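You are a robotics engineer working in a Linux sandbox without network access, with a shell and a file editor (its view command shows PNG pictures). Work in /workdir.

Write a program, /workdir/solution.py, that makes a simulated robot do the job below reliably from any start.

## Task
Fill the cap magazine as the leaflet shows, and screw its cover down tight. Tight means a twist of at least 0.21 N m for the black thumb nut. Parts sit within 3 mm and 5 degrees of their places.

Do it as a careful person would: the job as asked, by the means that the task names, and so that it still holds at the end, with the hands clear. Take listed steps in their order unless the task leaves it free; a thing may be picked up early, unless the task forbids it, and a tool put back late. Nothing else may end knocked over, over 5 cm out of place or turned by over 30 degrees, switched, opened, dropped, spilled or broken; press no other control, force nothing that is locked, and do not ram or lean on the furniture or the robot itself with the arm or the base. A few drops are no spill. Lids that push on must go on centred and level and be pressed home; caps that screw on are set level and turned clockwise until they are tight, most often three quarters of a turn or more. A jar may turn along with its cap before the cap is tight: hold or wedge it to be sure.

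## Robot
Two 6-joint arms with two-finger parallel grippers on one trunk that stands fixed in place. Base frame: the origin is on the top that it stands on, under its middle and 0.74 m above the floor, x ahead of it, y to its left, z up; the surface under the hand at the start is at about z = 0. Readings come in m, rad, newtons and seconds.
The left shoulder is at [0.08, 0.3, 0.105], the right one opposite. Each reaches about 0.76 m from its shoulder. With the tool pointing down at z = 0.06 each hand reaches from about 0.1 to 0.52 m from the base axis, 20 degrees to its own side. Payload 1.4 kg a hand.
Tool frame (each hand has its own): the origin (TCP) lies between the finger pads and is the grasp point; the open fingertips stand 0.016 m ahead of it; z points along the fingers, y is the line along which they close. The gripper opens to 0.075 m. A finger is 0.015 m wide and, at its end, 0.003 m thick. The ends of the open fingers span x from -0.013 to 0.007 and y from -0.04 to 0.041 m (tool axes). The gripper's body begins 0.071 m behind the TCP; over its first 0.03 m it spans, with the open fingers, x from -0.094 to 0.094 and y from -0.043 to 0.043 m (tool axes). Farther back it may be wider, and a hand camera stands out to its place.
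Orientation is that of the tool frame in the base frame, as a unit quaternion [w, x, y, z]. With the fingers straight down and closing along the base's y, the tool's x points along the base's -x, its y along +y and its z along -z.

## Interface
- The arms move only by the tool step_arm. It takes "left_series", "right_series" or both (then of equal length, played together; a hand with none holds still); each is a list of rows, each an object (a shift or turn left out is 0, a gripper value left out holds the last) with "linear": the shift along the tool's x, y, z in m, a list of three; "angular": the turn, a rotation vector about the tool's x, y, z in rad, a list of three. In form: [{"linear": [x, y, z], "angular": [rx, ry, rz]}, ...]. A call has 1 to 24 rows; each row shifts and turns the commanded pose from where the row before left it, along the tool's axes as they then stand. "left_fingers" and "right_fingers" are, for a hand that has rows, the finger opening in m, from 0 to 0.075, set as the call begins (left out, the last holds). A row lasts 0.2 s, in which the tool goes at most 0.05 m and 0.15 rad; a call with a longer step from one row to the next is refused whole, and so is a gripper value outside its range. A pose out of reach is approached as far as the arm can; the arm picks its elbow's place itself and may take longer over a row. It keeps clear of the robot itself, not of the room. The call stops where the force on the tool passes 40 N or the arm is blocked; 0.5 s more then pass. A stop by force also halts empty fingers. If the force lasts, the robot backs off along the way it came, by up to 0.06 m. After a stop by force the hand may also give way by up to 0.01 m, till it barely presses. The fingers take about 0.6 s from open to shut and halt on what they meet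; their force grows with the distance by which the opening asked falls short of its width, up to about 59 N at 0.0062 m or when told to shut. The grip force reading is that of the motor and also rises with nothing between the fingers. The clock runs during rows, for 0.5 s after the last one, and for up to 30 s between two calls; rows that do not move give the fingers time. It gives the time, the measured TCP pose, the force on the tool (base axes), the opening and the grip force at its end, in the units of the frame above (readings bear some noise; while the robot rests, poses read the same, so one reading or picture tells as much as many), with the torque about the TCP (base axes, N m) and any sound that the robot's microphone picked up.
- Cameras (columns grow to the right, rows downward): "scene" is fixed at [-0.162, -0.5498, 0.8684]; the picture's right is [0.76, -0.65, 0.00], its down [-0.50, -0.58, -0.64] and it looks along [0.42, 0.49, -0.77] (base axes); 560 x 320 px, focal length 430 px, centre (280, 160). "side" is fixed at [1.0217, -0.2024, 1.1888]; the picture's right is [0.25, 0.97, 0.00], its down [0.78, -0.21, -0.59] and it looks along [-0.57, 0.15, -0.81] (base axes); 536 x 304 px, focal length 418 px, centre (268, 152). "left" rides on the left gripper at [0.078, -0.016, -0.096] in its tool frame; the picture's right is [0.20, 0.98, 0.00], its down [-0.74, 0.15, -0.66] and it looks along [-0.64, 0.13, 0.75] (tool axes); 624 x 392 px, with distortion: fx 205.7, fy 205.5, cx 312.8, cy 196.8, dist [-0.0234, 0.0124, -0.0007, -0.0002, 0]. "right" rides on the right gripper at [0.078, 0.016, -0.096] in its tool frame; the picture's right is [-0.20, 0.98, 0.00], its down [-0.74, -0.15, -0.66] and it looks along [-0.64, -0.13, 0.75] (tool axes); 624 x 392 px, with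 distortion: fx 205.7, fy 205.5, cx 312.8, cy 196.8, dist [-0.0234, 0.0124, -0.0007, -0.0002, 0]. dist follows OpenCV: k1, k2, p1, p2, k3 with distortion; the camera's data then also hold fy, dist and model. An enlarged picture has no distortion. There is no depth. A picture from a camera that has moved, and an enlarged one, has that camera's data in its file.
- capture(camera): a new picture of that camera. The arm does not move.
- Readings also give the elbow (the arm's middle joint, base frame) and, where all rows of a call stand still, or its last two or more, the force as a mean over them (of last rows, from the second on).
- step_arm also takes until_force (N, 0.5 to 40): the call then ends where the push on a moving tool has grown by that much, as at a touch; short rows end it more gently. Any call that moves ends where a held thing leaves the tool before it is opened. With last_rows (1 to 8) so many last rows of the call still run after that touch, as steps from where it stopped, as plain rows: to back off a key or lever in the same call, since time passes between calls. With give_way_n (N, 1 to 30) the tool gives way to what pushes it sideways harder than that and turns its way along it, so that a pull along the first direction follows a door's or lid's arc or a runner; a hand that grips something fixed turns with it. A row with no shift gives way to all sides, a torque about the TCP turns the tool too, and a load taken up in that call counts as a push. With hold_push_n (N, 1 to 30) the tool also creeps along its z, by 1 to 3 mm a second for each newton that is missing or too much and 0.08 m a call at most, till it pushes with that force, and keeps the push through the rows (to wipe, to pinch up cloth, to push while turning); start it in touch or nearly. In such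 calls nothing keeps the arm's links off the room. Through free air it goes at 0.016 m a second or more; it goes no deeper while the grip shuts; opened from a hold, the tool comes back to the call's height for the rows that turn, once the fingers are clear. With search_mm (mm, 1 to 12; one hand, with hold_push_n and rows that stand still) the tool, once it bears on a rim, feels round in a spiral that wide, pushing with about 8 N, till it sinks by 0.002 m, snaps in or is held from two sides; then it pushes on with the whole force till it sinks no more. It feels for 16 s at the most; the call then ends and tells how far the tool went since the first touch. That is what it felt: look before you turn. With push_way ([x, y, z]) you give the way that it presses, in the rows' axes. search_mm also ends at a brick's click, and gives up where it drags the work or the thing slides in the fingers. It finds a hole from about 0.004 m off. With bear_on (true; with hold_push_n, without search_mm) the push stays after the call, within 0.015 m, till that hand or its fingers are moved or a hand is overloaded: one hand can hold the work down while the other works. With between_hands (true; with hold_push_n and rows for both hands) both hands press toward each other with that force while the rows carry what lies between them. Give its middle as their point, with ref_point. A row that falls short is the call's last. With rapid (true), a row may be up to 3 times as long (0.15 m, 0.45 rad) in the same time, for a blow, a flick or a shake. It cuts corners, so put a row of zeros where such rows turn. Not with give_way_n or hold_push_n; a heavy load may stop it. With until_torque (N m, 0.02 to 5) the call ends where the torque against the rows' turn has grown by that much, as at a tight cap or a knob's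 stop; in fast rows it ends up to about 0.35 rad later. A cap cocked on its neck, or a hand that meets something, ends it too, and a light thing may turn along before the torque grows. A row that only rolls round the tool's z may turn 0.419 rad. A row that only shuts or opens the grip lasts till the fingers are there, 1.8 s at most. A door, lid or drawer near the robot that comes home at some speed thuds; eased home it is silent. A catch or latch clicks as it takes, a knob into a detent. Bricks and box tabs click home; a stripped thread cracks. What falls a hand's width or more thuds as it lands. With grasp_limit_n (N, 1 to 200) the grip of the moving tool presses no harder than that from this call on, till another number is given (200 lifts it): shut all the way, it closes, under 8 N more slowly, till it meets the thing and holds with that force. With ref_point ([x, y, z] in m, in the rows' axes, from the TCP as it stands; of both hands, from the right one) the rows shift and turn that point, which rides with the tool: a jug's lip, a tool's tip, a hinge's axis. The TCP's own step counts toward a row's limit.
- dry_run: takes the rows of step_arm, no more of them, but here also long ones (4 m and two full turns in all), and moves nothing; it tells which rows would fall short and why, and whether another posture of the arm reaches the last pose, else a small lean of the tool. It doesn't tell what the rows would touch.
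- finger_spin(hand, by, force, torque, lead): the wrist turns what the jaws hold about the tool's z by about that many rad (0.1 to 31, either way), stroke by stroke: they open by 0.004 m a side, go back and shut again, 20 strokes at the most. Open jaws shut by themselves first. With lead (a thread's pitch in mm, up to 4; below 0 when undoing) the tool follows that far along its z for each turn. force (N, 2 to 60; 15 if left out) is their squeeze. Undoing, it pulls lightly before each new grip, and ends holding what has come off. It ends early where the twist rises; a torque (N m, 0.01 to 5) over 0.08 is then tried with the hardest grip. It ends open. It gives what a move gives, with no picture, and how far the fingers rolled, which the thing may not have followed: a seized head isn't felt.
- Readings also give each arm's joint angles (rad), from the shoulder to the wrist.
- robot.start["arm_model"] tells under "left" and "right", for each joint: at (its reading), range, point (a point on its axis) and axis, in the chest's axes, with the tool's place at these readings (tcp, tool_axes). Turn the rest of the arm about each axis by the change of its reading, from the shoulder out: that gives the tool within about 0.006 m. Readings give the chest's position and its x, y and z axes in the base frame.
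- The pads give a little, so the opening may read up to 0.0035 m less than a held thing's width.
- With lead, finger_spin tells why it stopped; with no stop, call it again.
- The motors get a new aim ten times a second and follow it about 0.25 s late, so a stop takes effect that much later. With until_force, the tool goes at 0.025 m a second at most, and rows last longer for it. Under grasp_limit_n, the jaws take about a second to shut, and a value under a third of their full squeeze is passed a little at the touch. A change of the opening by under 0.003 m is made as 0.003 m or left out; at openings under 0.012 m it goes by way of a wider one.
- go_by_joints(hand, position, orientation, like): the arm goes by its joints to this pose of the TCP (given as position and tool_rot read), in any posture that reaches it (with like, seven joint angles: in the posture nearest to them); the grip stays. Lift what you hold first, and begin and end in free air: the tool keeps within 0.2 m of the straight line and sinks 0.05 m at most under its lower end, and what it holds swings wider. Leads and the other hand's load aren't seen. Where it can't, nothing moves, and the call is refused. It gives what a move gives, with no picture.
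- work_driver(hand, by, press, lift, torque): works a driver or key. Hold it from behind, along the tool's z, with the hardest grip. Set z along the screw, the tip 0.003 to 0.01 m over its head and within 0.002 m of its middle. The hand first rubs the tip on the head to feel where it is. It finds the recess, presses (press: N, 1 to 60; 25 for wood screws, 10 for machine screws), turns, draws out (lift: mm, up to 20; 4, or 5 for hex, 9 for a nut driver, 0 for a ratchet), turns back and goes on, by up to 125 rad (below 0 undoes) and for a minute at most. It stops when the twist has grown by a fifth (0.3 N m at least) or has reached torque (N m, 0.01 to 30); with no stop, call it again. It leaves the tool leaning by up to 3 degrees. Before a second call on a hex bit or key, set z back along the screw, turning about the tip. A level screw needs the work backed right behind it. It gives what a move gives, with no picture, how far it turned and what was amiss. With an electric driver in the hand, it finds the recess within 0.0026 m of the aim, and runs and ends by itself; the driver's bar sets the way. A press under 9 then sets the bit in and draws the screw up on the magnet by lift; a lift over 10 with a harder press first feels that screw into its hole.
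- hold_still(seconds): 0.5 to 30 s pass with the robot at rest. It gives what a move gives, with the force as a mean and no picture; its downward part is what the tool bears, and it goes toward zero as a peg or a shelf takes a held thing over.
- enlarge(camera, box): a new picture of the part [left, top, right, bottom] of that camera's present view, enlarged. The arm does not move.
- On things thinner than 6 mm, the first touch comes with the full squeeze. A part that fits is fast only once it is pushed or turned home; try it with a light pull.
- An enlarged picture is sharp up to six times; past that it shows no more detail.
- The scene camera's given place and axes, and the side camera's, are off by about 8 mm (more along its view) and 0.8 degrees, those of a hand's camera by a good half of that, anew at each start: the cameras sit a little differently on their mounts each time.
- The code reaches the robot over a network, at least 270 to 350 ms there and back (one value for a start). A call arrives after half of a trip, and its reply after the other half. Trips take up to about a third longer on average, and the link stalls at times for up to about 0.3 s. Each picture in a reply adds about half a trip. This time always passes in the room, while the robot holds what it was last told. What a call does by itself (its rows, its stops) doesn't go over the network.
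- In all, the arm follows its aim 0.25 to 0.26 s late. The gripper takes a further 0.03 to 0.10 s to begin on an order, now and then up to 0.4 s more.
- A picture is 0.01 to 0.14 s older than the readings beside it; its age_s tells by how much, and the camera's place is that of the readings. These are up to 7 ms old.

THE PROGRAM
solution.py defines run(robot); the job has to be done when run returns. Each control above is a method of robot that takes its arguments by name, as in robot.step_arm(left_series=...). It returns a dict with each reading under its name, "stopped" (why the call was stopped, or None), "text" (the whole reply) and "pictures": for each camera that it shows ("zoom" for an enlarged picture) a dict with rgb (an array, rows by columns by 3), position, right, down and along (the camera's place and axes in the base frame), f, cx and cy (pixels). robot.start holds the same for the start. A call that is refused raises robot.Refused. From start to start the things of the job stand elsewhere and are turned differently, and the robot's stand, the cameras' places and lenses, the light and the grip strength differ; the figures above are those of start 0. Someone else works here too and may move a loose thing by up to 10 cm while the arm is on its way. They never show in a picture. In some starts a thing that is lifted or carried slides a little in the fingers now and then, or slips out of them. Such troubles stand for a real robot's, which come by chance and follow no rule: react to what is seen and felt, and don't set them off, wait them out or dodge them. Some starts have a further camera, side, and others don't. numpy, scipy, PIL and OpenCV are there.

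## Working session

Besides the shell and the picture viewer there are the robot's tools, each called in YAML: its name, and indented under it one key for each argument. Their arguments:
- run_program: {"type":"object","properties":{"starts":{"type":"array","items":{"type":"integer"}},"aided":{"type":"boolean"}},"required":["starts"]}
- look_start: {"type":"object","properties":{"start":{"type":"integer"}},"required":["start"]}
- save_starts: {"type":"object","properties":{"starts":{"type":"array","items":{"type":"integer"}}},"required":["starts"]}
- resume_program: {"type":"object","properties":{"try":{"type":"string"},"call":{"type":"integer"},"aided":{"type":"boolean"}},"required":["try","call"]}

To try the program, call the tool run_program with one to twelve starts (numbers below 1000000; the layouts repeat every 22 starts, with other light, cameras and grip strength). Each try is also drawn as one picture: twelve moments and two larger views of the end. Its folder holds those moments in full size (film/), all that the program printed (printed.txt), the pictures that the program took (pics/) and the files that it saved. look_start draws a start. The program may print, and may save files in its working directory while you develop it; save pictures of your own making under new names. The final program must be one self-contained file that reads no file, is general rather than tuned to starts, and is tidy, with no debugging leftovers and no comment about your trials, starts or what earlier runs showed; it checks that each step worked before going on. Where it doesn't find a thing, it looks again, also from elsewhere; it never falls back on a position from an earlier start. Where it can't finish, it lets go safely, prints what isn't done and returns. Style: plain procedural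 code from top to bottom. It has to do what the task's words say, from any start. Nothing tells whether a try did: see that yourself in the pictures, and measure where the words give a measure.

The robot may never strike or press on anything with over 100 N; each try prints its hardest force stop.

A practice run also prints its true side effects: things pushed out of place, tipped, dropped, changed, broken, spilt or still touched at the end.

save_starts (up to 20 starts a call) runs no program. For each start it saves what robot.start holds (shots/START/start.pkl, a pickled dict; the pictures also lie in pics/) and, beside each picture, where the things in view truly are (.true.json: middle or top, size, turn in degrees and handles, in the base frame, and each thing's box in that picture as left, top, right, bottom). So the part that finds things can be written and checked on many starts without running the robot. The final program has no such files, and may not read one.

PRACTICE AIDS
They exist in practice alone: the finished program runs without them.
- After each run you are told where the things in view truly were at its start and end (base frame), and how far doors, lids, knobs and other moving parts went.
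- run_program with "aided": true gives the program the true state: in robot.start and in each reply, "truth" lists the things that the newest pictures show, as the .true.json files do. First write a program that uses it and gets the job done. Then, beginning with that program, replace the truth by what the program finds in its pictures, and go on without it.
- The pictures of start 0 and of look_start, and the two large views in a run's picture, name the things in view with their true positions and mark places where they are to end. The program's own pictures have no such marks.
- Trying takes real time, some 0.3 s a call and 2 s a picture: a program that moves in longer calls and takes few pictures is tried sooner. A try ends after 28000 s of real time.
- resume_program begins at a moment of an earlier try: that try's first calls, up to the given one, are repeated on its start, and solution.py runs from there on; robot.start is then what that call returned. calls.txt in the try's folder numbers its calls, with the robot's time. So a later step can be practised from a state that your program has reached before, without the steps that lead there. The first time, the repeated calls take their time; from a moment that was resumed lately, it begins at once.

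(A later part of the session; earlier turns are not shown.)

```bash
cd /workdir && cat src/60_move.py src/70_look.py src/75_survey.py
```

```text
# ---------------------------------------------------------------- moving

def note(job, reply):
    """Take over the readings; the tool's position refines the coarser joint angles."""
    job.reply = reply
    for arm in job.arms:
        a, s = reply[arm.hand + '_joint angles'], SIDE[arm.hand]
        q = np.array([-s * a[0], a[1], a[3], a[4], s * (a[5] - np.pi / 2), s * a[6]])
        place = tool_at(arm.hand, q)[:3, 3]
        J = (tool_at(arm.hand, q + 1e-6 * np.eye(6))[:, :3, 3] - place).T / 1e-6
        arm.q = q + np.linalg.solve(J.T @ J + 0.03 * np.eye(6), J.T @ (reply[arm.hand + '_position'] - place))
        arm.opening = reply[arm.hand + '_opening']


def send(job, arm, poses, opening=None, **options):
    """Command the poses, one a row. Returns False if the move was stopped."""
    if opening is not None:
        options[arm.hand + '_fingers'] = float(np.clip(opening, 0, OPEN))
    for k in range(0, len(poses), 24):
        part = np.array([arm.aim, *poses[k:k + 24]])
        rows = [{'linear': step[:3].tolist(), 'angular': step[3:].tolist()} for step in gap(np.eye(4), inv(part[:-1]) @ part[1:])]
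        note(job, job.robot.step_arm(**{arm.hand + '_series': rows}, **options))
        stopped = job.reply['stopped'] or any('out of reach' in key for key in job.reply)
        arm.aim = tool_at(arm.hand, arm.q) if stopped else part[-1]
        if stopped:
            return False
    return True


def eased(n):
    t = np.arange(1, n + 1) / n
    return (t + t * t * (3 - 2 * t)) / 2


def line(A, B, pitch=0.02):
    step = gap(A, B)
    n = int(1.25 * max(norm(step[:3]) / pitch, norm(step[3:]) / 0.12)) + 1
    return [nudged(A, step * t) for t in eased(n)]


def travel(job, arm, goal, opening=None, margin=0.015):
    """Go through free air to a posture. Returns whether the arm got there."""
    corners = route(job, arm, goal, margin)
    if corners is None:
        return False
    corners[0] = np.nan_to_num(joints_for(arm.hand, arm.aim) - arm.q) + arm.q
    poses = []
    for a, b in zip(corners, corners[1:]):
        dense = tool_at(arm.hand, np.linspace(a, b, 41))
        steps = gap(dense[:-1], dense[1:])
        n = int(50 * max(norm(steps[:, :3], axis=1).max() / 0.045, norm(steps[:, 3:], axis=1).max() / 0.14)) + 1
        poses += list(tool_at(arm.hand, a + np.outer(eased(n), b - a)))
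    arrived = send(job, arm, poses + poses[-1:], opening)
    reached = tool_at(arm.hand, arm.q)
    if norm(gap(arm.aim, reached) / np.repeat([0.006, 0.03], 3)) > 1:
        arm.aim = reached
    return arrived


def aim_for(arm, M):
    """The command that takes the tool from where it truly is to M, the present lag kept."""
    goal = readings_for(arm, M)
    step = gap(tool_pose(arm), M) if np.isnan(goal).any() else gap(tool_at(arm.hand, arm.q), tool_at(arm.hand, goal))
    return nudged(arm.aim, step)


def shift_to(job, arm, M, pitch=0.012, **options):
    return send(job, arm, line(arm.aim, aim_for(arm, M), pitch), **options)


def set_fingers(job, arm, opening, **options):
    return send(job, arm, [arm.aim] * 2, opening, **options)
# ---------------------------------------------------------------- looking

FINGER_HULL = np.array([(7, 3.5, 16), (7, -0.5, 16), (-7, -0.5, 15), (-7, 3.5, 15), (7, 8, -12), (7, -0.5, -12),
                        (-30, -0.5, -12), (-30, 4, -12), (7, 28, -55), (7, -0.5, -70), (7, 20, -72), (-75, -0.5, -62)]) * 1e-3
RAIL_HULL = np.array(list(product((-0.094, 0.012), (-0.046, 0.046), (-0.1, -0.064))))
COMPASS = unit(np.array([v for v in product((-1.0, 0, 1), repeat=3) if any(v)]))


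def blank(pic, points):
    """Mark the part of the picture that a convex body hides."""
    outline = cv2.convexHull(np.round(project(pic, points)[0]).astype(np.int32))
    cv2.fillConvexPoly(pic['free'], outline, 0)
    cv2.polylines(pic['free'], [outline], True, 0, 3)


def blank_hand(pic, tool, opening):
    pic['free'] = np.pad(np.ones(np.subtract(pic['rgb'].shape[:2], 6), np.float32), 3)
    blank(pic, carry(tool, RAIL_HULL))
    for s, part in product((1, -1), (FINGER_HULL[:8], FINGER_HULL[4:])):
        blank(pic, carry(tool, (part + (0, opening / 2, 0)) * (1, s, 1)))


def picture(job, arm, box=None):
    """A picture by the hand's camera, with the camera's calibrated pose and the hand blanked out."""
    reply = job.robot.capture(camera=arm.hand) if box is None else job.robot.enlarge(camera=arm.hand, box=box)
    pic = dict(next(iter(reply['pictures'].values())), hand=arm.hand)
    given = frame(Rotation.from_matrix(np.c_[pic['right'], pic['down'], pic['along']]).as_matrix(), pic['position'])
    pic['q'] = joints_for(arm.hand, given @ inv(camera_mount(arm.hand)))
    pic['pose'] = true_camera(arm.hand, pic['q'], arm.error)
    blank_hand(pic, pic['pose'] @ inv(camera_mount(arm.hand, arm.error[6:12])), arm.opening)
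    return pic


def close_up(job, arm, centre, radius):
    """An enlarged picture of a ball in space, or None if it lies outside the camera's view."""
    pixels, depth = project(dict(arm.lens, pose=true_camera(arm.hand, arm.q, arm.error)), centre + radius * COMPASS)
    size = arm.lens['rgb'].shape[1::-1]
    low, high = np.clip(pixels.min(0), 0, size), np.clip(pixels.max(0), 0, size)
    if depth.max() < 0.03 or np.any(high - low < 12):
        return None
    half = np.maximum((high - low) / 2, 32)
    middle = np.clip((low + high) / 2, half, size - half)
    return picture(job, arm, [int(v) for v in (*(middle - half), *(middle + half))])


def sight_fingers(job, arm):
    """Find the camera's place on the hand from the outline of the empty fingers."""
    pic = picture(job, arm, [200, 110, 440, 260])
    pic['pose'] = camera_mount(arm.hand, arm.error[6:12])
    pic['free'] = np.pad(np.ones(np.subtract(pic['rgb'].shape[:2], 6), np.float32), 3)
    model = finger_model(arm.opening)
    pose, information, share = fit(pic, model, slide(pic, model, [np.eye(4)], 0.01), [0.004] * 3 + [0.008] * 3, centre=np.eye(4))
    if share > 0.6:
        add_sighting(job, pic, None, pose, information)
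        adjust(job)


def middle_of(kind, pose):
    return carry(pose, [(0, 0, HEIGHT[kind] / 2)])[0]


def of_kind(job, kind, loose=None):
    return [thing for thing in job.things if thing.kind == kind and loose in (None, thing.loose)]


def model_of(job, kind, pose):
    """The magazine looks different as its drums go on, and a pocket hides the foot of a cap."""
    if kind == 'magazine':
        return np.vstack([moved(FILLED_SEAT if of_kind(job, drum, False) else BARE_SEAT, y=y) for drum, y in SPINDLE_Y.items()])
    pocketed = kind in CAPS and abs(pose[2, 3] - (DECK + DRUM_TOP - POCKET_DEPTH)) < 0.003
    return MODELS[kind][MODELS[kind][:, 2] > POCKET_DEPTH] if pocketed else MODELS[kind]


def best_fit(pic, model, starts, spread, centre=None):
    return max((fit(pic, model, start, spread, centre=centre) for start in starts), key=lambda result: result[2])


def match(pic, model, guess, reach, turns):
    """Search a picture, within reach of a guess, for a thing that stands upright, and fit its model."""
    ray = unit(guess[:3, 3] - pic['pose'][:3, 3])
    depths = np.arange(-int(reach / 0.006), int(reach / 0.006) + 1) * 0.006
    turned = slide(pic, model, [guess @ upright(0, 0, 0, a) for a in turns], reach)
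    starts = [guess, turned] + ([slide(pic, model, [shifted(turned, ray * d) for d in depths], reach)] if len(depths) > 1 else [])
    return best_fit(pic, model, starts, [0.02, 0.02, reach / 2, 3 * reach, 3 * reach, 0.2 if len(turns) > 1 else 0.03])


def inspect(job, arm, kind, guess, reach, turns=(0.0,), focus=None, lenience=0.0):
    """Look closely for a thing within reach of a guess. Returns the picture, the pose and its information, or None."""
    centre, radius = focus or (middle_of(kind, guess), 1.1 * max(RADIUS[kind], 0.013))
    pic = close_up(job, arm, centre, radius + reach)
    if pic is None:
        return None
    if arm.load is not None:
        blank_thing(pic, arm.load.kind, tool_pose(arm) @ arm.load.pose)
    for other in job.things:
        on_it = norm(other.pose[:2, 3] - guess[:2, 3]) < RADIUS[kind] and other.holder is not None
        if on_it and kind not in SMALL and other.kind != kind:
            blank_thing(pic, other.kind, other.pose)
    pose, information, share = match(pic, model_of(job, kind, guess), guess, reach, turns)
    return (pic, pose, information) if share >= LEAST_SHARE[kind] - lenience else None


def take_in(job, arm, thing, pic, pose, information):
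    """Refine a thing's place and the calibration by a sighting. Returns the thing's pose as seen from here."""
    if thing.kind in OBLONG:
        pose = pose @ upright(0, 0, 0, np.pi * round((heading(thing.pose) - heading(pose)) / np.pi))
    add_sighting(job, pic, thing, pose, information)
    adjust(job)
    thing.spin = heading(pose)
    for part in job.things:
        if part.holder is thing:
            part.pose = spun(thing) @ part.seat
    seen = true_camera(arm.hand, pic['q'], arm.error) @ inv(pic['pose']) @ pose
    level = thing.pose @ upright(0, 0, 0, 0 if thing.kind in OBLONG else heading(seen) - heading(thing.pose))
    play = play_of(pic, pose)
    return nudged(level, play @ np.linalg.solve(play + scatter_of(information), gap(level, seen)))


def spun(thing):
    return thing.pose if thing.kind in OBLONG else thing.pose @ upright(0, 0, 0, thing.spin - heading(thing.pose))


def blank_thing(pic, kind, pose):
    """The clear cover hides things only with its handle."""
    points = hull(kind, pose)
    blank(pic, points[32:] if kind == 'cover' else points)


def sight_load(job, arm):
    """Find how the load sits in the fingers. Returns False if it isn't there as it was taken."""
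    load = arm.load
    pic = close_up(job, arm, middle_of(load.kind, tool_pose(arm) @ load.pose), 1.1 * max(RADIUS[load.kind], 0.013) + 0.004)
    pic['pose'] = camera_mount(arm.hand, arm.error[6:12])
    model, spread = MODELS[load.kind], [0.001, 0.0005, 0.0015, 0.015, 0.05, 0.02 if load.kind == 'cover' else 0.1]
    pose, _, share = best_fit(pic, model, [load.pose, slide(pic, model, [load.pose], 0.006)], spread, load.pose)
    if share > LEAST_SHARE[load.kind] - 0.15:
        load.pose = pose
    return share > LEAST_SHARE[load.kind] - 0.15
# ---------------------------------------------------------------- finding the things

# Viewpoints: swing toward the arm's own side, distance from its base, height, roll and outward tilt.
FIRST_VIEWS = [(0.6, 0.25, 0.16, -0.6, 0.0), (0.0, 0.24, 0.16, 0.5, 0.1), (-0.2, 0.3, 0.15, -0.6, 0.0),
               (-0.6, 0.25, 0.16, -0.4, 0.0), (-1.0, 0.25, 0.16, 0.7, 0.1)]
ALL_VIEWS = [(-1.3, 0.2, 0.16, 0, 0), (-0.6, 0.17, 0.16, 0, 0), (0.05, 0.17, 0.16, 0, 0), (0.7, 0.17, 0.16, 0, 0),
             (1.3, 0.17, 0.16, 0, 0), (1.0, 0.37, 0.15, 0, 0.15), (0.5, 0.37, 0.15, 0, 0.15), (0.05, 0.37, 0.15, 0, 0.15),
             (-0.4, 0.37, 0.15, 0, 0.15), (-0.85, 0.37, 0.15, 0, 0.15)]
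FINGER_LOOKS = [0.07, 0.05, 0.035, 0.02, 0.03]
CELL = 0.002
MAP_X, MAP_Y = np.arange(-0.1, 0.76, CELL), np.arange(-0.95, 0.95, CELL)
# How each kind shows from above: a blob's colour, height and radius, the ring that differs from it, the least contrast.
BLOBS = {'blue': ('blue', 0.02, 0.044, (0.058, 0.07), 0.5), 'green': ('green', 0.02, 0.044, (0.058, 0.07), 0.5),
         'cover': ('dark', 0.02, 0.008, (0.044, 0.052), 0.75), 'nut': ('dark', 0.013, 0.011, (0.023, 0.03), 0.55),
         'dome': ('copper', 0.013, 0.007, (0.016, 0.022), 0.35), 'flat': ('grey', 0.022, 0.005, (0.013, 0.019), 0.3)}
TURNS = {'blue': np.arange(-5, 5) * np.pi / 25, 'green': np.arange(-5, 5) * np.pi / 25,
         'cover': np.arange(-7, 8) * 0.05, 'magazine': np.arange(-5, 6) * 0.04}
NEEDED = {'magazine': 1, 'blue': 1, 'green': 1, 'dome': 5, 'flat': 5, 'cover': 1, 'nut': 2}


def viewpoint(arm, view):
    swing, radius, height, roll, tilt = view
    s = SIDE[arm.hand]
    base = upright(*shoulder(arm.hand)[:2], 0, swing * s)
    return joints_for(arm.hand, base @ frame(about(1, -tilt) @ about(2, roll * s) @ DOWN, (radius, 0, height)))


def map_pixels(points):
    return (points[..., 1::-1] - (MAP_Y[0], MAP_X[0])) / CELL


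def from_above(pic, image, z):
    """An image laid onto the map at a height, and where on the map it is seen steeply enough."""
    points = np.dstack([*np.meshgrid(MAP_X, MAP_Y, indexing='ij'), np.full((len(MAP_X), len(MAP_Y)), z)])
    pixels, depth = project(pic, points)
    eye = pic['pose'][:3, 3]
    steep = norm(points[..., :2] - eye[:2], axis=2) < 2.2 * (eye[2] - z)
    return sample(image, pixels), steep & (depth > 0.02) & (sample(pic['free'], pixels) > 0.99)


def colours(job, pic):
    """Masks of the colours that matter, judged against the colour of the wooden top."""
    rgb = cv2.GaussianBlur(pic['rgb'].astype(np.float32), (0, 0), 0.6) + 8
    light = rgb.mean(2)
    red, yellow = np.log(rgb[..., 0] / rgb[..., 1]), np.log(rgb[..., 1] / rgb[..., 2])
    woody = (red > 0.12) & (red < 0.6) & (yellow > 0.12)
    if woody.mean() > 0.05:
        job.wood = [np.median(channel[woody]) for channel in (light, red, yellow)]
    wood_light, wood_red, wood_yellow = job.wood
    warmth = (red + yellow) / (wood_red + wood_yellow)
    masks = {'wood': (warmth > 0.4) & (red > 0.3 * wood_red) & (light > 0.4 * wood_light),
             'blue': (red + yellow < -0.35) & (yellow < -0.15), 'green': (red < -0.25) & (yellow > 0),
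             'dark': (light < 0.62 * wood_light) & (np.abs(warmth) < 0.6), 'copper': red > wood_red + 0.17,
             'grey': np.clip(2.2 - 2.6 * np.abs(warmth), 0, 1), 'white': (light > wood_light) & (np.abs(warmth) < 0.45)}
    return {name: mask.astype(np.float32) for name, mask in masks.items()}


def ring_mean(image, inner, outer):
    steps = np.arange(-int(outer / CELL), int(outer / CELL) + 1) * CELL
    radius = np.hypot(*np.meshgrid(steps, steps))
    kernel = ((radius >= inner) & (radius <= outer)).astype(np.float32)
    return cv2.filter2D(image.astype(np.float32), -1, kernel / kernel.sum())


def blobs(job, pic, masks, kind):
    """Places of the isolated blobs that may be things of a kind, the clearest first."""
    colour, z, radius, around, least = BLOBS[kind]
    mask, seen = from_above(pic, masks[colour], z)
    seen &= (MAP_Y > job.edges[0]) & (MAP_Y < job.edges[1])
    ring_seen = ring_mean(seen, *around)
    score = ring_mean(mask * seen, 0, radius) - ring_mean(mask * seen, *around) / np.maximum(ring_seen, 0.01)
    score = cv2.GaussianBlur(score * (ring_seen > 0.6), (0, 0), 0.8)
    places = []
    while score.max() > least and len(places) < 12:
        i, j = np.unravel_index(score.argmax(), score.shape)
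        places.append(np.array([MAP_X[i], MAP_Y[j]]))
        cv2.circle(score, (int(j), int(i)), int(around[0] / CELL), 0, -1)
    return places


def on_ring(pic, mask, place, radius):
    points = ring(radius, 0.02, place)[:, :3]
    return sample(mask, project(pic, points)[0]) * in_view(pic, points)


def dropped_to(pose, eye, height):
    """A pose slid along the line of sight to a height."""
    return shifted(pose, (pose[:3, 3] - eye) * (height - pose[2, 3]) / (pose[2, 3] - eye[2]))


def colour_fits(job, pic, kind, pose):
    body = carry(pose, np.vstack([ring(0.6 * RADIUS[kind], share * HEIGHT[kind], n=12)[:, :3] for share in (0.4, 0.55, 0.7)]))
    return sample(colours(job, pic)[BLOBS[kind][0]], project(pic, body)[0]).mean()


def known_near(job, kind, place):
    gate = 0.07 if NEEDED[kind] == 1 else 0.02
    return next((t for t in of_kind(job, kind) if norm(t.pose[:2, 3] - place[:2]) < gate), None)


def confirm(job, arm, kind, guess):
    """Check a suspected thing in an enlarged picture, and add it or refine the known one."""
    place, thing = guess[:3, 3], known_near(job, kind, guess[:3, 3])
    if thing is not None and sum(s.thing is thing and s.hand == arm.hand for s in job.sightings) > (1 if kind in SMALL else 3):
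        return
    if thing is None and kind != 'magazine' and room_distance(job, place[None] + 0.015 * UP, clutter=False)[0] < 0.003:
        return
    if thing is None and sum(k == kind and norm(p - place) < 0.015 for k, p in job.dismissed) > 1:
        return
    found = inspect(job, arm, kind, guess, 0.012, TURNS.get(kind, (0.0,)))
    if found is None or (kind in SMALL and colour_fits(job, found[0], kind, found[1]) < 0.35):
        job.dismissed.append((kind, place))
        return
    pose = dropped_to(found[1], found[0]['pose'][:3, 3], place[2])
    thing = known_near(job, kind, pose[:3, 3])
    if thing is None:
        thing = new_thing(kind, pose)
        job.things.append(thing)
    take_in(job, arm, thing, *found)


def suspects(job, pic, kinds, anywhere=False):
    """Kinds and rough poses, at the height of their blobs, of the things that a picture suggests."""
    masks = colours(job, pic)
    if anywhere:
        masks['grey'] *= 1 - masks['dark']
    places = {kind: blobs(job, pic, masks, kind) for kind in kinds if kind in BLOBS}
    for blue, green in product(places.get('blue', []), places.get('green', [])):
        middle = (blue + green) / 2
        if 'magazine' in kinds and abs(norm(blue - green) - 0.124) < 0.025 and on_ring(pic, masks['wood'], middle, 0.035).mean() < 0.2:
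            yield 'magazine', upright(*middle, 0.02, np.arctan2(*(blue - green) * (-1, 1)))
    for kind, found in places.items():
        for place in found:
            bar = np.fft.fft(on_ring(pic, masks['dark'], place, 0.022))[-2] / 48
            on_wood = on_ring(pic, masks['wood'], place, RADIUS[kind] + 0.014).mean() > (0.55 if kind in SMALL else 0.4)
            if abs(bar) > 0.12 if kind == 'cover' else on_wood or anywhere:
                yield kind, upright(*place, BLOBS[kind][1], np.angle(bar) / 2)


def scan(job, arm, kinds):
    """Take an overview picture from here and confirm the things of these kinds that it suggests."""
    pic = picture(job, arm)
    job.overviews.append(pic)
    for kind, blob in suspects(job, pic, kinds):
        camera = true_camera(arm.hand, pic['q'], arm.error)
        blob = dropped_to(camera @ inv(pic['pose']) @ blob, camera[:3, 3], DECK if kind == 'magazine' else blob[2, 3])
        confirm(job, arm, kind, upright(*blob[:2, 3], DECK * (kind == 'magazine'), heading(blob)))


def chart(job):
    """Lay all overview pictures onto the map, and find where the table ends. Returns what is seen, wood and white."""
    counts = np.zeros((3, len(MAP_X), len(MAP_Y)), np.float32)
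    for pic in job.overviews:
        arm = next(a for a in job.arms if a.hand == pic['hand'])
        pic = dict(pic, pose=true_camera(arm.hand, pic['q'], arm.error), free=pic['free'].copy())
        for thing in job.things:
            if thing.loose and project(pic, thing.pose[:3, 3])[1] > RADIUS[thing.kind]:
                blank(pic, hull(thing.kind, thing.pose, 0.003))
        masks = colours(job, pic)
        laid, seen = from_above(pic, np.dstack([masks['wood'], masks['white']]), 0)
        counts += np.array([seen, laid[..., 0] * seen, laid[..., 1] * seen])
    seen, wood, white = counts[0] > 0, *(counts[1:] / np.maximum(counts[0], 1))
    top = cv2.blur((np.sum(wood[MAP_X < 0.6], 0) / (np.sum(seen[MAP_X < 0.6], 0) + 15))[None], (9, 1))[0] > 0.2
    job.edges = [np.max(MAP_Y[~top & (MAP_Y < -0.36)], initial=MAP_Y[0]), np.min(MAP_Y[~top & (MAP_Y > 0.36)], initial=MAP_Y[-1])]
    return seen, wood, white


def chart_obstacles(job):
    """Find the leaflet's foot as a long border from wood to white, and take all else that is no wood as low clutter."""
    seen, wood, white = chart(job)
    across, along = np.meshgrid(np.arange(-40, 41) * CELL, np.arange(-115, 116) * CELL, indexing='ij')
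    best, foot = 0.3, None
    for yaw in np.arange(-0.3, 0.3, 0.02):
        x, y = np.cos(yaw) * across + np.sin(yaw) * along, np.cos(yaw) * along - np.sin(yaw) * across
        kernel = np.clip(x / CELL, -1, 1) * (np.abs(x) < 0.012) * (np.abs(y) < 0.21)
        score = cv2.filter2D(white - wood, -1, kernel / np.abs(kernel).sum())
        i, j = np.unravel_index(score.argmax(), score.shape)
        if score[i, j] > best:
            best, foot = score[i, j], upright(MAP_X[i], MAP_Y[j], 0, yaw)
    if foot is not None:
        job.things = [t for t in job.things if t.kind != 'leaflet'] + [new_thing('leaflet', foot)]
    clutter = cv2.morphologyEx((seen & (wood < 0.3)).astype(np.uint8), cv2.MORPH_OPEN, np.ones((3, 3)))
    job.clutter = cv2.distanceTransform(1 - clutter, cv2.DIST_L2, 5) * CELL


def park(job, arm):
    """Swing the arm out of the other's way, as far as there is room."""
    for swing in (1.2, 0.8, 0.5, 0.25, 0.0):
        goal = viewpoint(arm, (swing, 0.19, 0.16, 0, 0))
        if stretch(arm.q, goal) < 0.03 or (clearance(job, arm, goal)[0] > 0.02 and travel(job, arm, goal)):
            return


def make_way(job, arm):
    park(job, without(job.arms, arm)[0])


def go_to_view(job, arm, view, opening=0.0):
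    goal = viewpoint(arm, view)
    make_way(job, arm)
    return clearance(job, arm, goal)[0] > 0.015 and travel(job, arm, goal, opening)


def look_from(job, arm, view, kinds):
    openings = FINGER_LOOKS[sum(s.thing is None and s.hand == arm.hand for s in job.sightings):]
    if go_to_view(job, arm, view, *openings[:1]):
        if openings:
            sight_fingers(job, arm)
        scan(job, arm, kinds)


def varied_views(job, amount):
    return ALL_VIEWS + amount * job.random.uniform(-1, 1, (len(ALL_VIEWS), 5)) * (0.1, 0.02, 0, 0.5, 0.05)


def lacking(job, kind):
    return len(of_kind(job, kind)) < NEEDED[kind]


def survey(job):
    """Find everything; while something is lacking, look again from other places."""
    for arm, view in product(job.arms, FIRST_VIEWS):
        look_from(job, arm, view, ('magazine', 'blue', 'green', 'cover'))
    chart_obstacles(job)
    for attempt in range(3):
        job.dismissed = []
        for arm, view in product(job.arms, varied_views(job, attempt)):
            look_from(job, arm, view, NEEDED)
        chart_obstacles(job)
        if not any(lacking(job, kind) for kind in NEEDED):
            return
```

```bash
cd /workdir && cat src/77_fallen.py src/80_handle.py
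```

```text
# ---------------------------------------------------------------- things that were moved or have fallen

def lowest(kind, pose):
    return hull(kind, pose, 0)[:, 2].min()


def toppled(thing):
    return thing.kind in SMALL and lean(thing.pose) > 0.3


def about_middle(kind, R, middle):
    return frame(R, middle) @ frame(p=-HEIGHT[kind] / 2 * UP)


def tumbles(kind, yaw):
    """Groups of rotations that a fallen thing may have."""
    around = np.arange(16) * np.pi / 8
    if kind in SMALL:
        leans = (0.6, np.pi / 2, 2.2) if kind in CAPS else (np.pi / 2,)
        return np.concatenate([about(1, [0, np.pi])] + [about(2, around) @ about(1, a) for a in leans])[:, None]
    leans = [turn(a * about(2, around[::2])[:, 0]) for a in (0.2, 0.45)]
    return np.concatenate([[np.eye(3)], *leans])[:, None] @ about(2, yaw + TURNS[kind][::2])


def shrunk(pic, by):
    images = {key: cv2.resize(pic[key], None, fx=1 / by, fy=1 / by, interpolation=cv2.INTER_AREA) for key in ('rgb', 'free')}
    return dict(images, pose=pic['pose'], **{key: pic[key] / by for key in ('f', 'cx', 'cy')})


def merit(pic, kind, guess, pose, share):
    """How good a fit is, by the edges that match, by how likely a thing is to lie so, and by its agreement with the guess."""
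    low = lowest(kind, pose)
    unsteady = abs(np.sin(2 * lean(pose))) * (kind in SMALL and low < 0.02)
    likely = np.interp(low, (-0.02, -0.006, 0.06, 0.08), (0.5, 1, 1, 0.5)) * (1 - 0.3 * unsteady)
    return share * len(showing(pic, MODELS[kind], pose)[0]) ** 0.25 * likely * (1.05 if pose[:3, 2] @ guess[:3, 2] > 0.95 else 1)


def match_fallen(pic, kind, guess):
    """Fit a thing that may be turned any way and lie at any height on the line of sight. Returns its pose and share."""
    eye, model, spread = pic['pose'][:3, 3], MODELS[kind], [0.02] * 3 + [0.3] * 3
    middles = np.array([dropped_to(frame(p=middle_of(kind, guess)), eye, z)[:3, 3] for z in (0.01, 0.03, 0.052)])
    size, reach = (16, 0.008) if kind in SMALL else (80, 0.025)
    small = shrunk(pic, max(1, pic['f'] * RADIUS[kind] / norm(middles[0] - eye) / size))
    groups = [about_middle(kind, R[:, None], middles).reshape(-1, 4, 4) for R in tumbles(kind, heading(guess))]
    rough = [fit(small, model, slide(small, model, poses, reach), spread)[::2] for poses in [[guess], *groups]]
    rough = rough[:2] + sorted(rough[2:], key=lambda result: -merit(small, kind, guess, *result))[:7]
    flips = [np.eye(4), frame(about(0, np.pi), HEIGHT[kind] * UP)][:1 + (kind in SMALL)]
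    starts = [slide(pic, model, [guess], reach)] + [fit(small, model, pose @ flip, spread)[0] for pose, _ in rough for flip in flips]
    return max((fit(pic, model, start, spread)[::2] for start in starts), key=lambda result: merit(pic, kind, guess, *result))


def at_rest(job, kind, pose, eye, ignore):
    """Where a thing nearly stands or lies on bare wood, make it do so exactly."""
    off = wrap(lean(pose), np.pi / 2)
    level = about_middle(kind, turn(-off * unit(np.cross(UP, pose[:3, 2]))) @ pose[:3, :3], middle_of(kind, pose))
    level = dropped_to(level, eye, level[2, 3] - lowest(kind, level))
    bare = room_distance(job, middle_of(kind, level)[None] * (1, 1, 0), ignore)[0] > 0
    return level if bare and abs(off) < (0.35 if kind in SMALL else 0.05) and lowest(kind, pose) < 0.014 else pose


def inspect_fallen(job, arm, kind, guess, ignore=()):
    pic = close_up(job, arm, middle_of(kind, guess), 1.1 * max(RADIUS[kind], 0.013) + 0.015)
    if pic is None:
        return None
    pose, share = match_fallen(pic, kind, guess)
    if share < LEAST_SHARE[kind] + 0.05 or (kind in SMALL and colour_fits(job, pic, kind, pose) < 0.35):
        return None
    return at_rest(job, kind, pose, pic['pose'][:3, 3], ignore)


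def lying_thing(kind, pose):
    """A thing at any pose; unless it stands on the table, it is of no use to the calibration."""
    thing = new_thing(kind, pose)
    if lean(pose) > 0.001 or abs(pose[2, 3]) > 0.001:
        thing.pose, thing.fallen = pose, True
    return thing


def seek(job, arm, kind, place):
    """Take an overview picture from here, and check the blobs nearest to a place until a lost thing is found."""
    pic = picture(job, arm)
    eye, known = pic['pose'][:3, 3], [middle_of(t.kind, t.pose) for t in job.things if t.kind in (kind, *SMALL)]
    for _, blob in sorted(suspects(job, pic, [kind], True), key=lambda suspect: norm(suspect[1][:2, 3] - place[:2]))[:8]:
        if kind in SMALL and any(norm(np.cross(middle - eye, unit(blob[:3, 3] - eye))) < 0.009 for middle in known):
            continue
        guess = about_middle(kind, blob[:3, :3], dropped_to(blob, eye, HEIGHT[kind] / 2)[:3, 3])
        pose = inspect_fallen(job, arm, kind, guess)
        if pose is not None and not any(norm(middle_of(kind, pose) - other) < 0.012 for other in known + job.phantoms):
            job.things.append(lying_thing(kind, pose))
            return


def find_again(job, kind, place):
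    """Look for a lost thing, first around the place where it was and then all over the table."""
    arms = sorted(job.arms, key=lambda arm: norm(place - shoulder(arm.hand)))
    x, y, _ = place - shoulder(arms[0].hand)
    swing, radius = np.arctan2(y, x) * SIDE[arms[0].hand], np.hypot(x, y)
    near = [(arms[0], (swing + aside, np.clip(radius - back, 0.17, 0.37), 0.15, roll, 0.15 * (radius > 0.4)))
            for aside, back, roll in ((0, 0.08, 0.4), (0.2, 0.02, -0.6), (-0.2, 0.12, 0), (0, -0.1, 0.9))]
    for arm, view in near + [look for amount in (0, 2) for look in product(arms, varied_views(job, amount))]:
        if not lacking(job, kind):
            return
        if go_to_view(job, arm, view):
            seek(job, arm, kind, place)
# ---------------------------------------------------------------- choosing grips

# Height of the fingertips above a thing's foot when it is gripped, and its width there.
GRIPS = {'blue': (0.018, 0.024), 'green': (0.018, 0.024), 'dome': (0.01, 0.016), 'flat': (0.012, 0.016),
         'nut': (0.005, 0.029), 'cover': (0.009, 0.015)}
TILTS = np.radians([0, 8, -8, 16, -16, 23, -23, 29, 36, 44])
TIPPING = np.radians(np.arange(-40, 41, 4))
YAWS = np.arange(36) * np.pi / 18
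HOVER = 0.035
TAKING, LEAVING = 0.016, 0.008
# How far above its seat a thing first meets what it goes onto, and how far above it the seat is first looked at.
ENTRY = {'blue': STUD_TOP, 'green': STUD_TOP, 'dome': POCKET_DEPTH, 'flat': POCKET_DEPTH,
         'cover': STUD_TOP - HUB_TOP, 'nut': STUD_TOP - HUB_TOP - PLATE}
RISE = {'blue': 0.061, 'green': 0.061, 'dome': 0.035, 'flat': 0.035, 'cover': 0.035, 'nut': 0.025}
DRUM_FOR = {'dome': 'blue', 'flat': 'green'}


def fingertips(place, yaw, tilt):
    """The tool pose that has the fingertips at a place, closing level and leaning about that line."""
    return frame(about(2, yaw) @ about(1, -tilt) @ DOWN, place) @ frame(p=(0, 0, -0.0155))


def grip_of(kind, tilt):
    """The tool's pose in the frame of the thing that it holds."""
    return fingertips((GRIPS[kind][0] + 0.006 * np.sin(abs(tilt))) * UP, 0, tilt)


def spins(pose, yaws):
    return pose @ frame(about(2, yaws))


def comfort(job, arm, tools, rise, opening, ignore):
    """How well, up to 1, the arm can come down by rise to each tool pose; below 0 where it can't."""
    Q = readings_for(arm, np.array([tools, shifted(tools, rise * UP)]))
    spare = np.nan_to_num(np.minimum(Q - LOW, HIGH - Q).min((0, 2)), nan=-1.0)
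    score = np.minimum(spare - 0.05, 0.4) / 0.4
    able = score > 0
    if able.any():
        both = Q[:, able].reshape(-1, 6)
        room = np.minimum((clearance(job, arm, both, opening, None, [*ignore, *job.arms]) - 0.001) / 0.005,
                          (guard_gap(arm.hand, both, opening) + 0.006) / 0.03)
        score[able] = np.minimum(score[able], room.reshape(2, -1).min(0)) * (1 - 0.1 * np.sum(Q[0, able, 4:] ** 2, 1))
    return score * (1 - job.variety * job.random.random(len(score)))


def leaving_comfort(job, arm, kind, tools, ignore):
    return comfort(job, arm, shifted(tools, 0.005 * UP), RISE[kind] - 0.005, GRIPS[kind][1] + LEAVING, ignore)


def best_plan(job, thing, goals):
    """The best way to take a thing to one of the goals with one grip, or None."""
    kind, width = thing.kind, GRIPS[thing.kind][1]
    best, turning = SimpleNamespace(score=0.0, arm=None), kind == 'nut' and goals[0][2, 3] > DECK
    for tilt, arm in product(TILTS[:3] if turning else TILTS, job.arms):
        worth, grip = 1 - 0.9 * abs(tilt), grip_of(kind, tilt)
        if worth < best.score:
            break
        yaws = YAWS[::18] if kind == 'cover' else YAWS
        grips = spins(np.eye(4), yaws) @ grip
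        taking = comfort(job, arm, spun(thing) @ grips, HOVER, width + TAKING, [thing])
        grips, taking = grips[taking > 0], taking[taking > 0]
        for goal in goals if len(grips) else []:
            if kind in SMALL:
                grips, taking = grips[[taking.argmax()]], taking[[taking.argmax()]]
                ends = spins(goal, YAWS)
            else:
                ends = goal[None]
            leaving = leaving_comfort(job, arm, kind, ends @ grips, [thing])
            scores = np.where(leaving > 0, worth * np.sqrt(np.abs(taking * leaving)), 0)
            if turning:
                scores *= np.clip(np.sum(leaving > 0) / 9 - 1, 0, 1)
            k = scores.argmax()
            if scores[k] > best.score:
                best = SimpleNamespace(score=scores[k], thing=thing, arm=arm, grip=grips[k % len(grips)], goal=ends[k % len(ends)])
    return best if best.arm is not None else None


def free_spots(job, kind, near, ignore=()):
    """Poses on the table with room for a thing and the fingers, the nearest first."""
    places = np.array(list(product(np.arange(0.14, 0.5, 0.03), np.arange(-0.6, 0.61, 0.03), [0.0])))
    places = places[room_distance(job, places + 0.004 * UP, ignore) > RADIUS[kind] + 0.025]
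    return frame(p=places[np.argsort(norm(places - near, axis=1))])


def relay_plan(job, thing, goals):
    """A plan that takes a thing to a free spot from where it can be taken to one of the goals, or None."""
    best, worth = None, 0.0
    for spot in free_spots(job, thing.kind, (goals[0][:3, 3] + thing.pose[:3, 3]) / 2)[:90:3]:
        there = best_plan(job, thing, [spins(spot, heading(spun(thing)))])
        onward = there and best_plan(job, new_thing(thing.kind, there.goal), goals)
        if onward and min(there.score, onward.score) > worth:
            best, worth = there, min(there.score, onward.score)
        if worth > 0.4:
            break
    return best


def parking(job, arm, kind, grip, spots, ignore=()):
    """The score and the pose of the best way to leave a thing on one of the spots; a small one may also lie down."""
    poses = fingertips((0, 0, 0), 0, TIPPING) @ inv(grip)
    leans = np.array([lean(pose) for pose in poses])
    worths = np.maximum(1 - leans / 0.4, 0.3 * (1 - np.abs(leans - np.pi / 2) / 0.4) * (kind in SMALL))
    best, goal = 0.0, None
    for k in np.argsort(-worths)[:3]:
        ends = (spots[:, None] @ spins(np.eye(4), YAWS) @ shifted(poses[k], -lowest(kind, poses[k]) * UP)).reshape(-1, 4, 4)
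        # A lying thing is best taken again with its foot pointing away from the arm's base.
        inward = np.sum(unit(ends[:, :2, 3] - shoulder(arm.hand)[:2]) * ends[:, :2, 2], 1)
        scores = worths[k] * (1 - 0.3 * inward) * np.maximum(comfort(job, arm, ends @ grip, HOVER, GRIPS[kind][1] + LEAVING, ignore), 0)
        if scores.max() > best:
            best, goal = scores.max(), ends[scores.argmax()]
    return best, goal


def tipping_plan(job, thing):
    """A plan that takes a toppled part with the hand leaning one way, to put it down leaning the other way, or None."""
    kind, (x, y, z) = thing.kind, thing.pose[:3, 2]
    yaws = np.arctan2(y, x) + (YAWS if z < -0.97 else YAWS[::18])
    place = carry(thing.pose, [(0, 0, 0.0095 if kind == 'nut' else 0.0115)])[0] - 0.001 * UP
    spots, best = free_spots(job, kind, place, [thing])[:24:6], None
    for arm, tilt in product(job.arms, TIPPING[::2]):
        tools = fingertips(place, yaws, tilt)
        taking = comfort(job, arm, tools, HOVER, GRIPS[kind][1] + TAKING, [thing])
        for k in [k for k in np.argsort(-taking)[:2] if taking[k] > 0]:
            grip = inv(thing.pose) @ tools[k]
            score, goal = parking(job, arm, kind, grip, spots, [thing])
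            if score * taking[k] ** 0.5 > (best.score if best else 0):
                best = SimpleNamespace(score=score * taking[k] ** 0.5, thing=thing, arm=arm, grip=grip, goal=goal)
    return best


# ---------------------------------------------------------------- picking and placing

def hover_at(job, arm, tool, rise, opening=None):
    return travel(job, arm, readings_for(arm, shifted(tool, rise * UP)), opening)


def distance_from(arm, M):
    return norm(gap(tool_pose(arm), M) * (1, 1, 0.6, 0.1, 0.1, 0.1))


def settle(job, arm, M, tolerance=0.001):
    """Go to a pose, and correct what the soft joints leave over. Returns whether the tool is nearly there."""
    for _ in range(4):
        if distance_from(arm, M) < tolerance or not shift_to(job, arm, M):
            break
    return distance_from(arm, M) < tolerance + 0.003


def forget(job, thing):
    job.things = without(job.things, thing)


def sight_part(job, arm, thing, reach):
    """Look at a thing from close by. Returns its pose as seen from here, or None."""
    if thing.fallen:
        pose = inspect_fallen(job, arm, thing.kind, thing.pose, [thing])
        if pose is not None:
            thing.pose, thing.spin = pose, heading(pose)
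        return pose
    found = inspect(job, arm, thing.kind, spun(thing), reach, (0.0,) if thing.kind in SMALL else np.arange(-2, 3) * 0.05)
    return found and take_in(job, arm, thing, *found)


def shifted_like(kind, planned, seen):
    """The planned pose of a thing moved to where it is seen, and turned with it if it is long and lies level."""
    long = 1 if kind == 'cover' else 2
    a, b = complex(*planned[:2, long]), complex(*seen[:2, long])
    return about_middle(kind, about(2, np.angle(b / a) if abs(a) > 0.5 else 0) @ planned[:3, :3], middle_of(kind, seen))


def grasp(job, plan):
    """Come down on a thing as planned, looking twice, and shut the fingers. Returns whether it got that far."""
    arm, thing, kind = plan.arm, plan.thing, plan.thing.kind
    pose = planned = spun(thing)
    middle = middle_of(kind, planned)
    make_way(job, arm)
    if not hover_at(job, arm, planned @ plan.grip, HOVER, GRIPS[kind][1] + TAKING):
        return False
    for reach, rise in ((0.012, 0.02), (0.005, 0.0)):
        seen = sight_part(job, arm, thing, reach)
        # A thing that was missed here before and then found again from elsewhere is merely hidden from this side.
        if seen is None and thing.loose and rise > 0 and not any(norm(middle - place) < 0.01 for place in job.missed):
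            job.missed.append(middle)
            forget(job, thing)
            return False
        if seen is not None and seen[:3, 2] @ planned[:3, 2] < 0.9:
            return False
        pose = pose if seen is None else shifted_like(kind, planned, seen)
        if not settle(job, arm, shifted(pose @ plan.grip, rise * UP)) and rise == 0:
            shift_to(job, arm, shifted(tool_pose(arm), HOVER * UP))
            return False
    set_fingers(job, arm, 0.0)
    if arm.opening < 0.004 and seen is None:
        job.phantoms.append(middle)
    arm.load = SimpleNamespace(kind=kind, pose=inv(tool_pose(arm)) @ pose)
    arm.load.pose[1, 3] = 0
    return True


def pick(job, plan):
    """Take a thing up as planned. Returns whether the hand holds it."""
    if not grasp(job, plan):
        return False
    arm = plan.arm
    forget(job, plan.thing)
    shift_to(job, arm, shifted(tool_pose(arm), HOVER * UP))
    return abs(arm.opening - GRIPS[arm.load.kind][1]) < 0.004 and sight_load(job, arm)


def ease_off(job, arm):
    """Take the push off what the hand bears on."""
    start = tool_pose(arm)[2, 3]
    for _ in range(8):
        if job.reply[arm.hand + '_force'][2] < 3 or tool_pose(arm)[2, 3] > start + 0.002:
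            break
        send(job, arm, [shifted(arm.aim, 0.003 * UP)])


def press(job, arm, force, **options):
    """Push straight down with a steady force, then ease off."""
    way = (-arm.aim[2, :3]).tolist()
    note(job, job.robot.step_arm(**{arm.hand + '_series': [{'linear': [0, 0, 0]}] * 6}, hold_push_n=force, push_way=way, **options))
    ease_off(job, arm)
    arm.aim = tool_at(arm.hand, arm.q)


def load_pose(arm):
    return tool_pose(arm) @ arm.load.pose


def sight_holder(job, arm, holder, near, reach):
    """Look at the magazine or at a drum on it, around a point. Returns its pose as seen from here, or None."""
    turns = np.arange(-3, 4) * 0.08 if holder.kind in SPINDLE_Y else (0.0,)
    found = inspect(job, arm, holder.kind, spun(holder), reach, turns, near, 0.1 * (holder.kind == 'magazine'))
    return found and take_in(job, arm, holder, *found)


def line_up(job, arm, holder, seat):
    """Bring the load over its seat, which is given in the holder's frame. Returns the seat's pose, or None."""
    kind, goal = arm.load.kind, spun(holder) @ seat
    if not hover_at(job, arm, goal @ inv(arm.load.pose), RISE[kind]):
        return None
    for reach in (0.01, 0.004):
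        near = None if kind in (*CAPS, 'cover') else (carry(holder.pose, [(*seat[:2, 3], 0.02)])[0], 0.052)
        pose = sight_holder(job, arm, holder, near, reach)
        if not sight_load(job, arm):
            return None
        goal = goal if pose is None else pose @ seat
        settle(job, arm, shifted(goal, (ENTRY[kind] + 0.004) * UP) @ inv(arm.load.pose))
    return goal


def push_home(job, arm, goal, feel=False):
    """Lower the load into its seat and, if asked, feel for the hole where it bears on a rim. Returns whether it went home."""
    entry, inside = ENTRY[arm.load.kind], 0.006 if arm.load.kind in CAPS else 0.0035
    forces = [8, 14, 22] if feel else []
    for _ in range(16):
        off = gap(goal, load_pose(arm))[:3]
        above = off[2] > entry + 0.0025
        step = 0.003 if above else np.clip(off[2] + 0.003, 0.005, 0.008)
        aside = off[:2] * (off[2] > entry - 0.001)
        shift_to(job, arm, shifted(tool_pose(arm), (*-aside, -step)), 0.004)
        height = load_pose(arm)[2, 3] - goal[2, 3]
        blocked = off[2] - height < 0.3 * step and not above
        if height < (inside if blocked else -0.002):
            return True
        if blocked and not forces:
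            break
        if blocked:
            press(job, arm, forces.pop(0), search_mm=4)
    return False


def let_go(job, arm):
    ease_off(job, arm)
    set_fingers(job, arm, GRIPS[arm.load.kind][1] + LEAVING)
    arm.load = None
    settle(job, arm, shifted(tool_pose(arm), HOVER * UP), 0.004)


def seats_for(job, kind):
    """What a kind goes onto, and the free seats in that holder's frame."""
    magazine = of_kind(job, 'magazine')[0]
    if kind in SPINDLE_Y:
        return magazine, spins(upright(0, SPINDLE_Y[kind], 0, np.pi), np.arange(5) * 2 * np.pi / 5)
    if kind == 'cover':
        return magazine, spins(upright(0, 0, HUB_TOP), [0, np.pi])
    if kind == 'nut':
        holder, places = magazine, np.array([(0, y, HUB_TOP + PLATE) for y in SPINDLE_Y.values()])
    else:
        holder, places = of_kind(job, DRUM_FOR[kind], False)[0], POCKETS + (DRUM_TOP - POCKET_DEPTH) * UP
    taken = [thing.seat[:3, 3] for thing in of_kind(job, kind, False)]
    return holder, frame(p=[place for place in places if all(norm(place - other) > 0.01 for other in taken)])


def seen_in_seat(job, arm, part):
    kind = part.kind
    pose = sight_holder(job, arm, part.holder, None, 0.005)
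    goal = (spun(part.holder) if pose is None else pose) @ part.seat
    found = inspect(job, arm, kind, goal, 0.006, (0.0,) if kind in SMALL else np.arange(-2, 3) * 0.05)
    if found is None or norm(np.cross(found[1][:3, 3] - goal[:3, 3], unit(goal[:3, 3] - found[0]['pose'][:3, 3]))) > 0.002:
        return False
    if kind in SPINDLE_Y:
        part.holder = None
        take_in(job, arm, part, *found)
    return True


def check_seated(job, arm, kind, holder, seat):
    """See, if need be from several sides, that a part which was let go sits in its seat, and count it as placed if so."""
    part = new_thing(kind, spun(holder) @ seat)
    part.loose, part.holder, part.seat = False, holder, seat
    job.things.append(part)
    others = shifted(spins(part.pose, [0.5, -0.5, 1.1, -1.1]) @ inv(part.pose) @ tool_pose(arm), 0.01 * UP)
    if seen_in_seat(job, arm, part) or any(hover_at(job, arm, tool, 0) and seen_in_seat(job, arm, part) for tool in others):
        return True
    forget(job, part)
    return False
```

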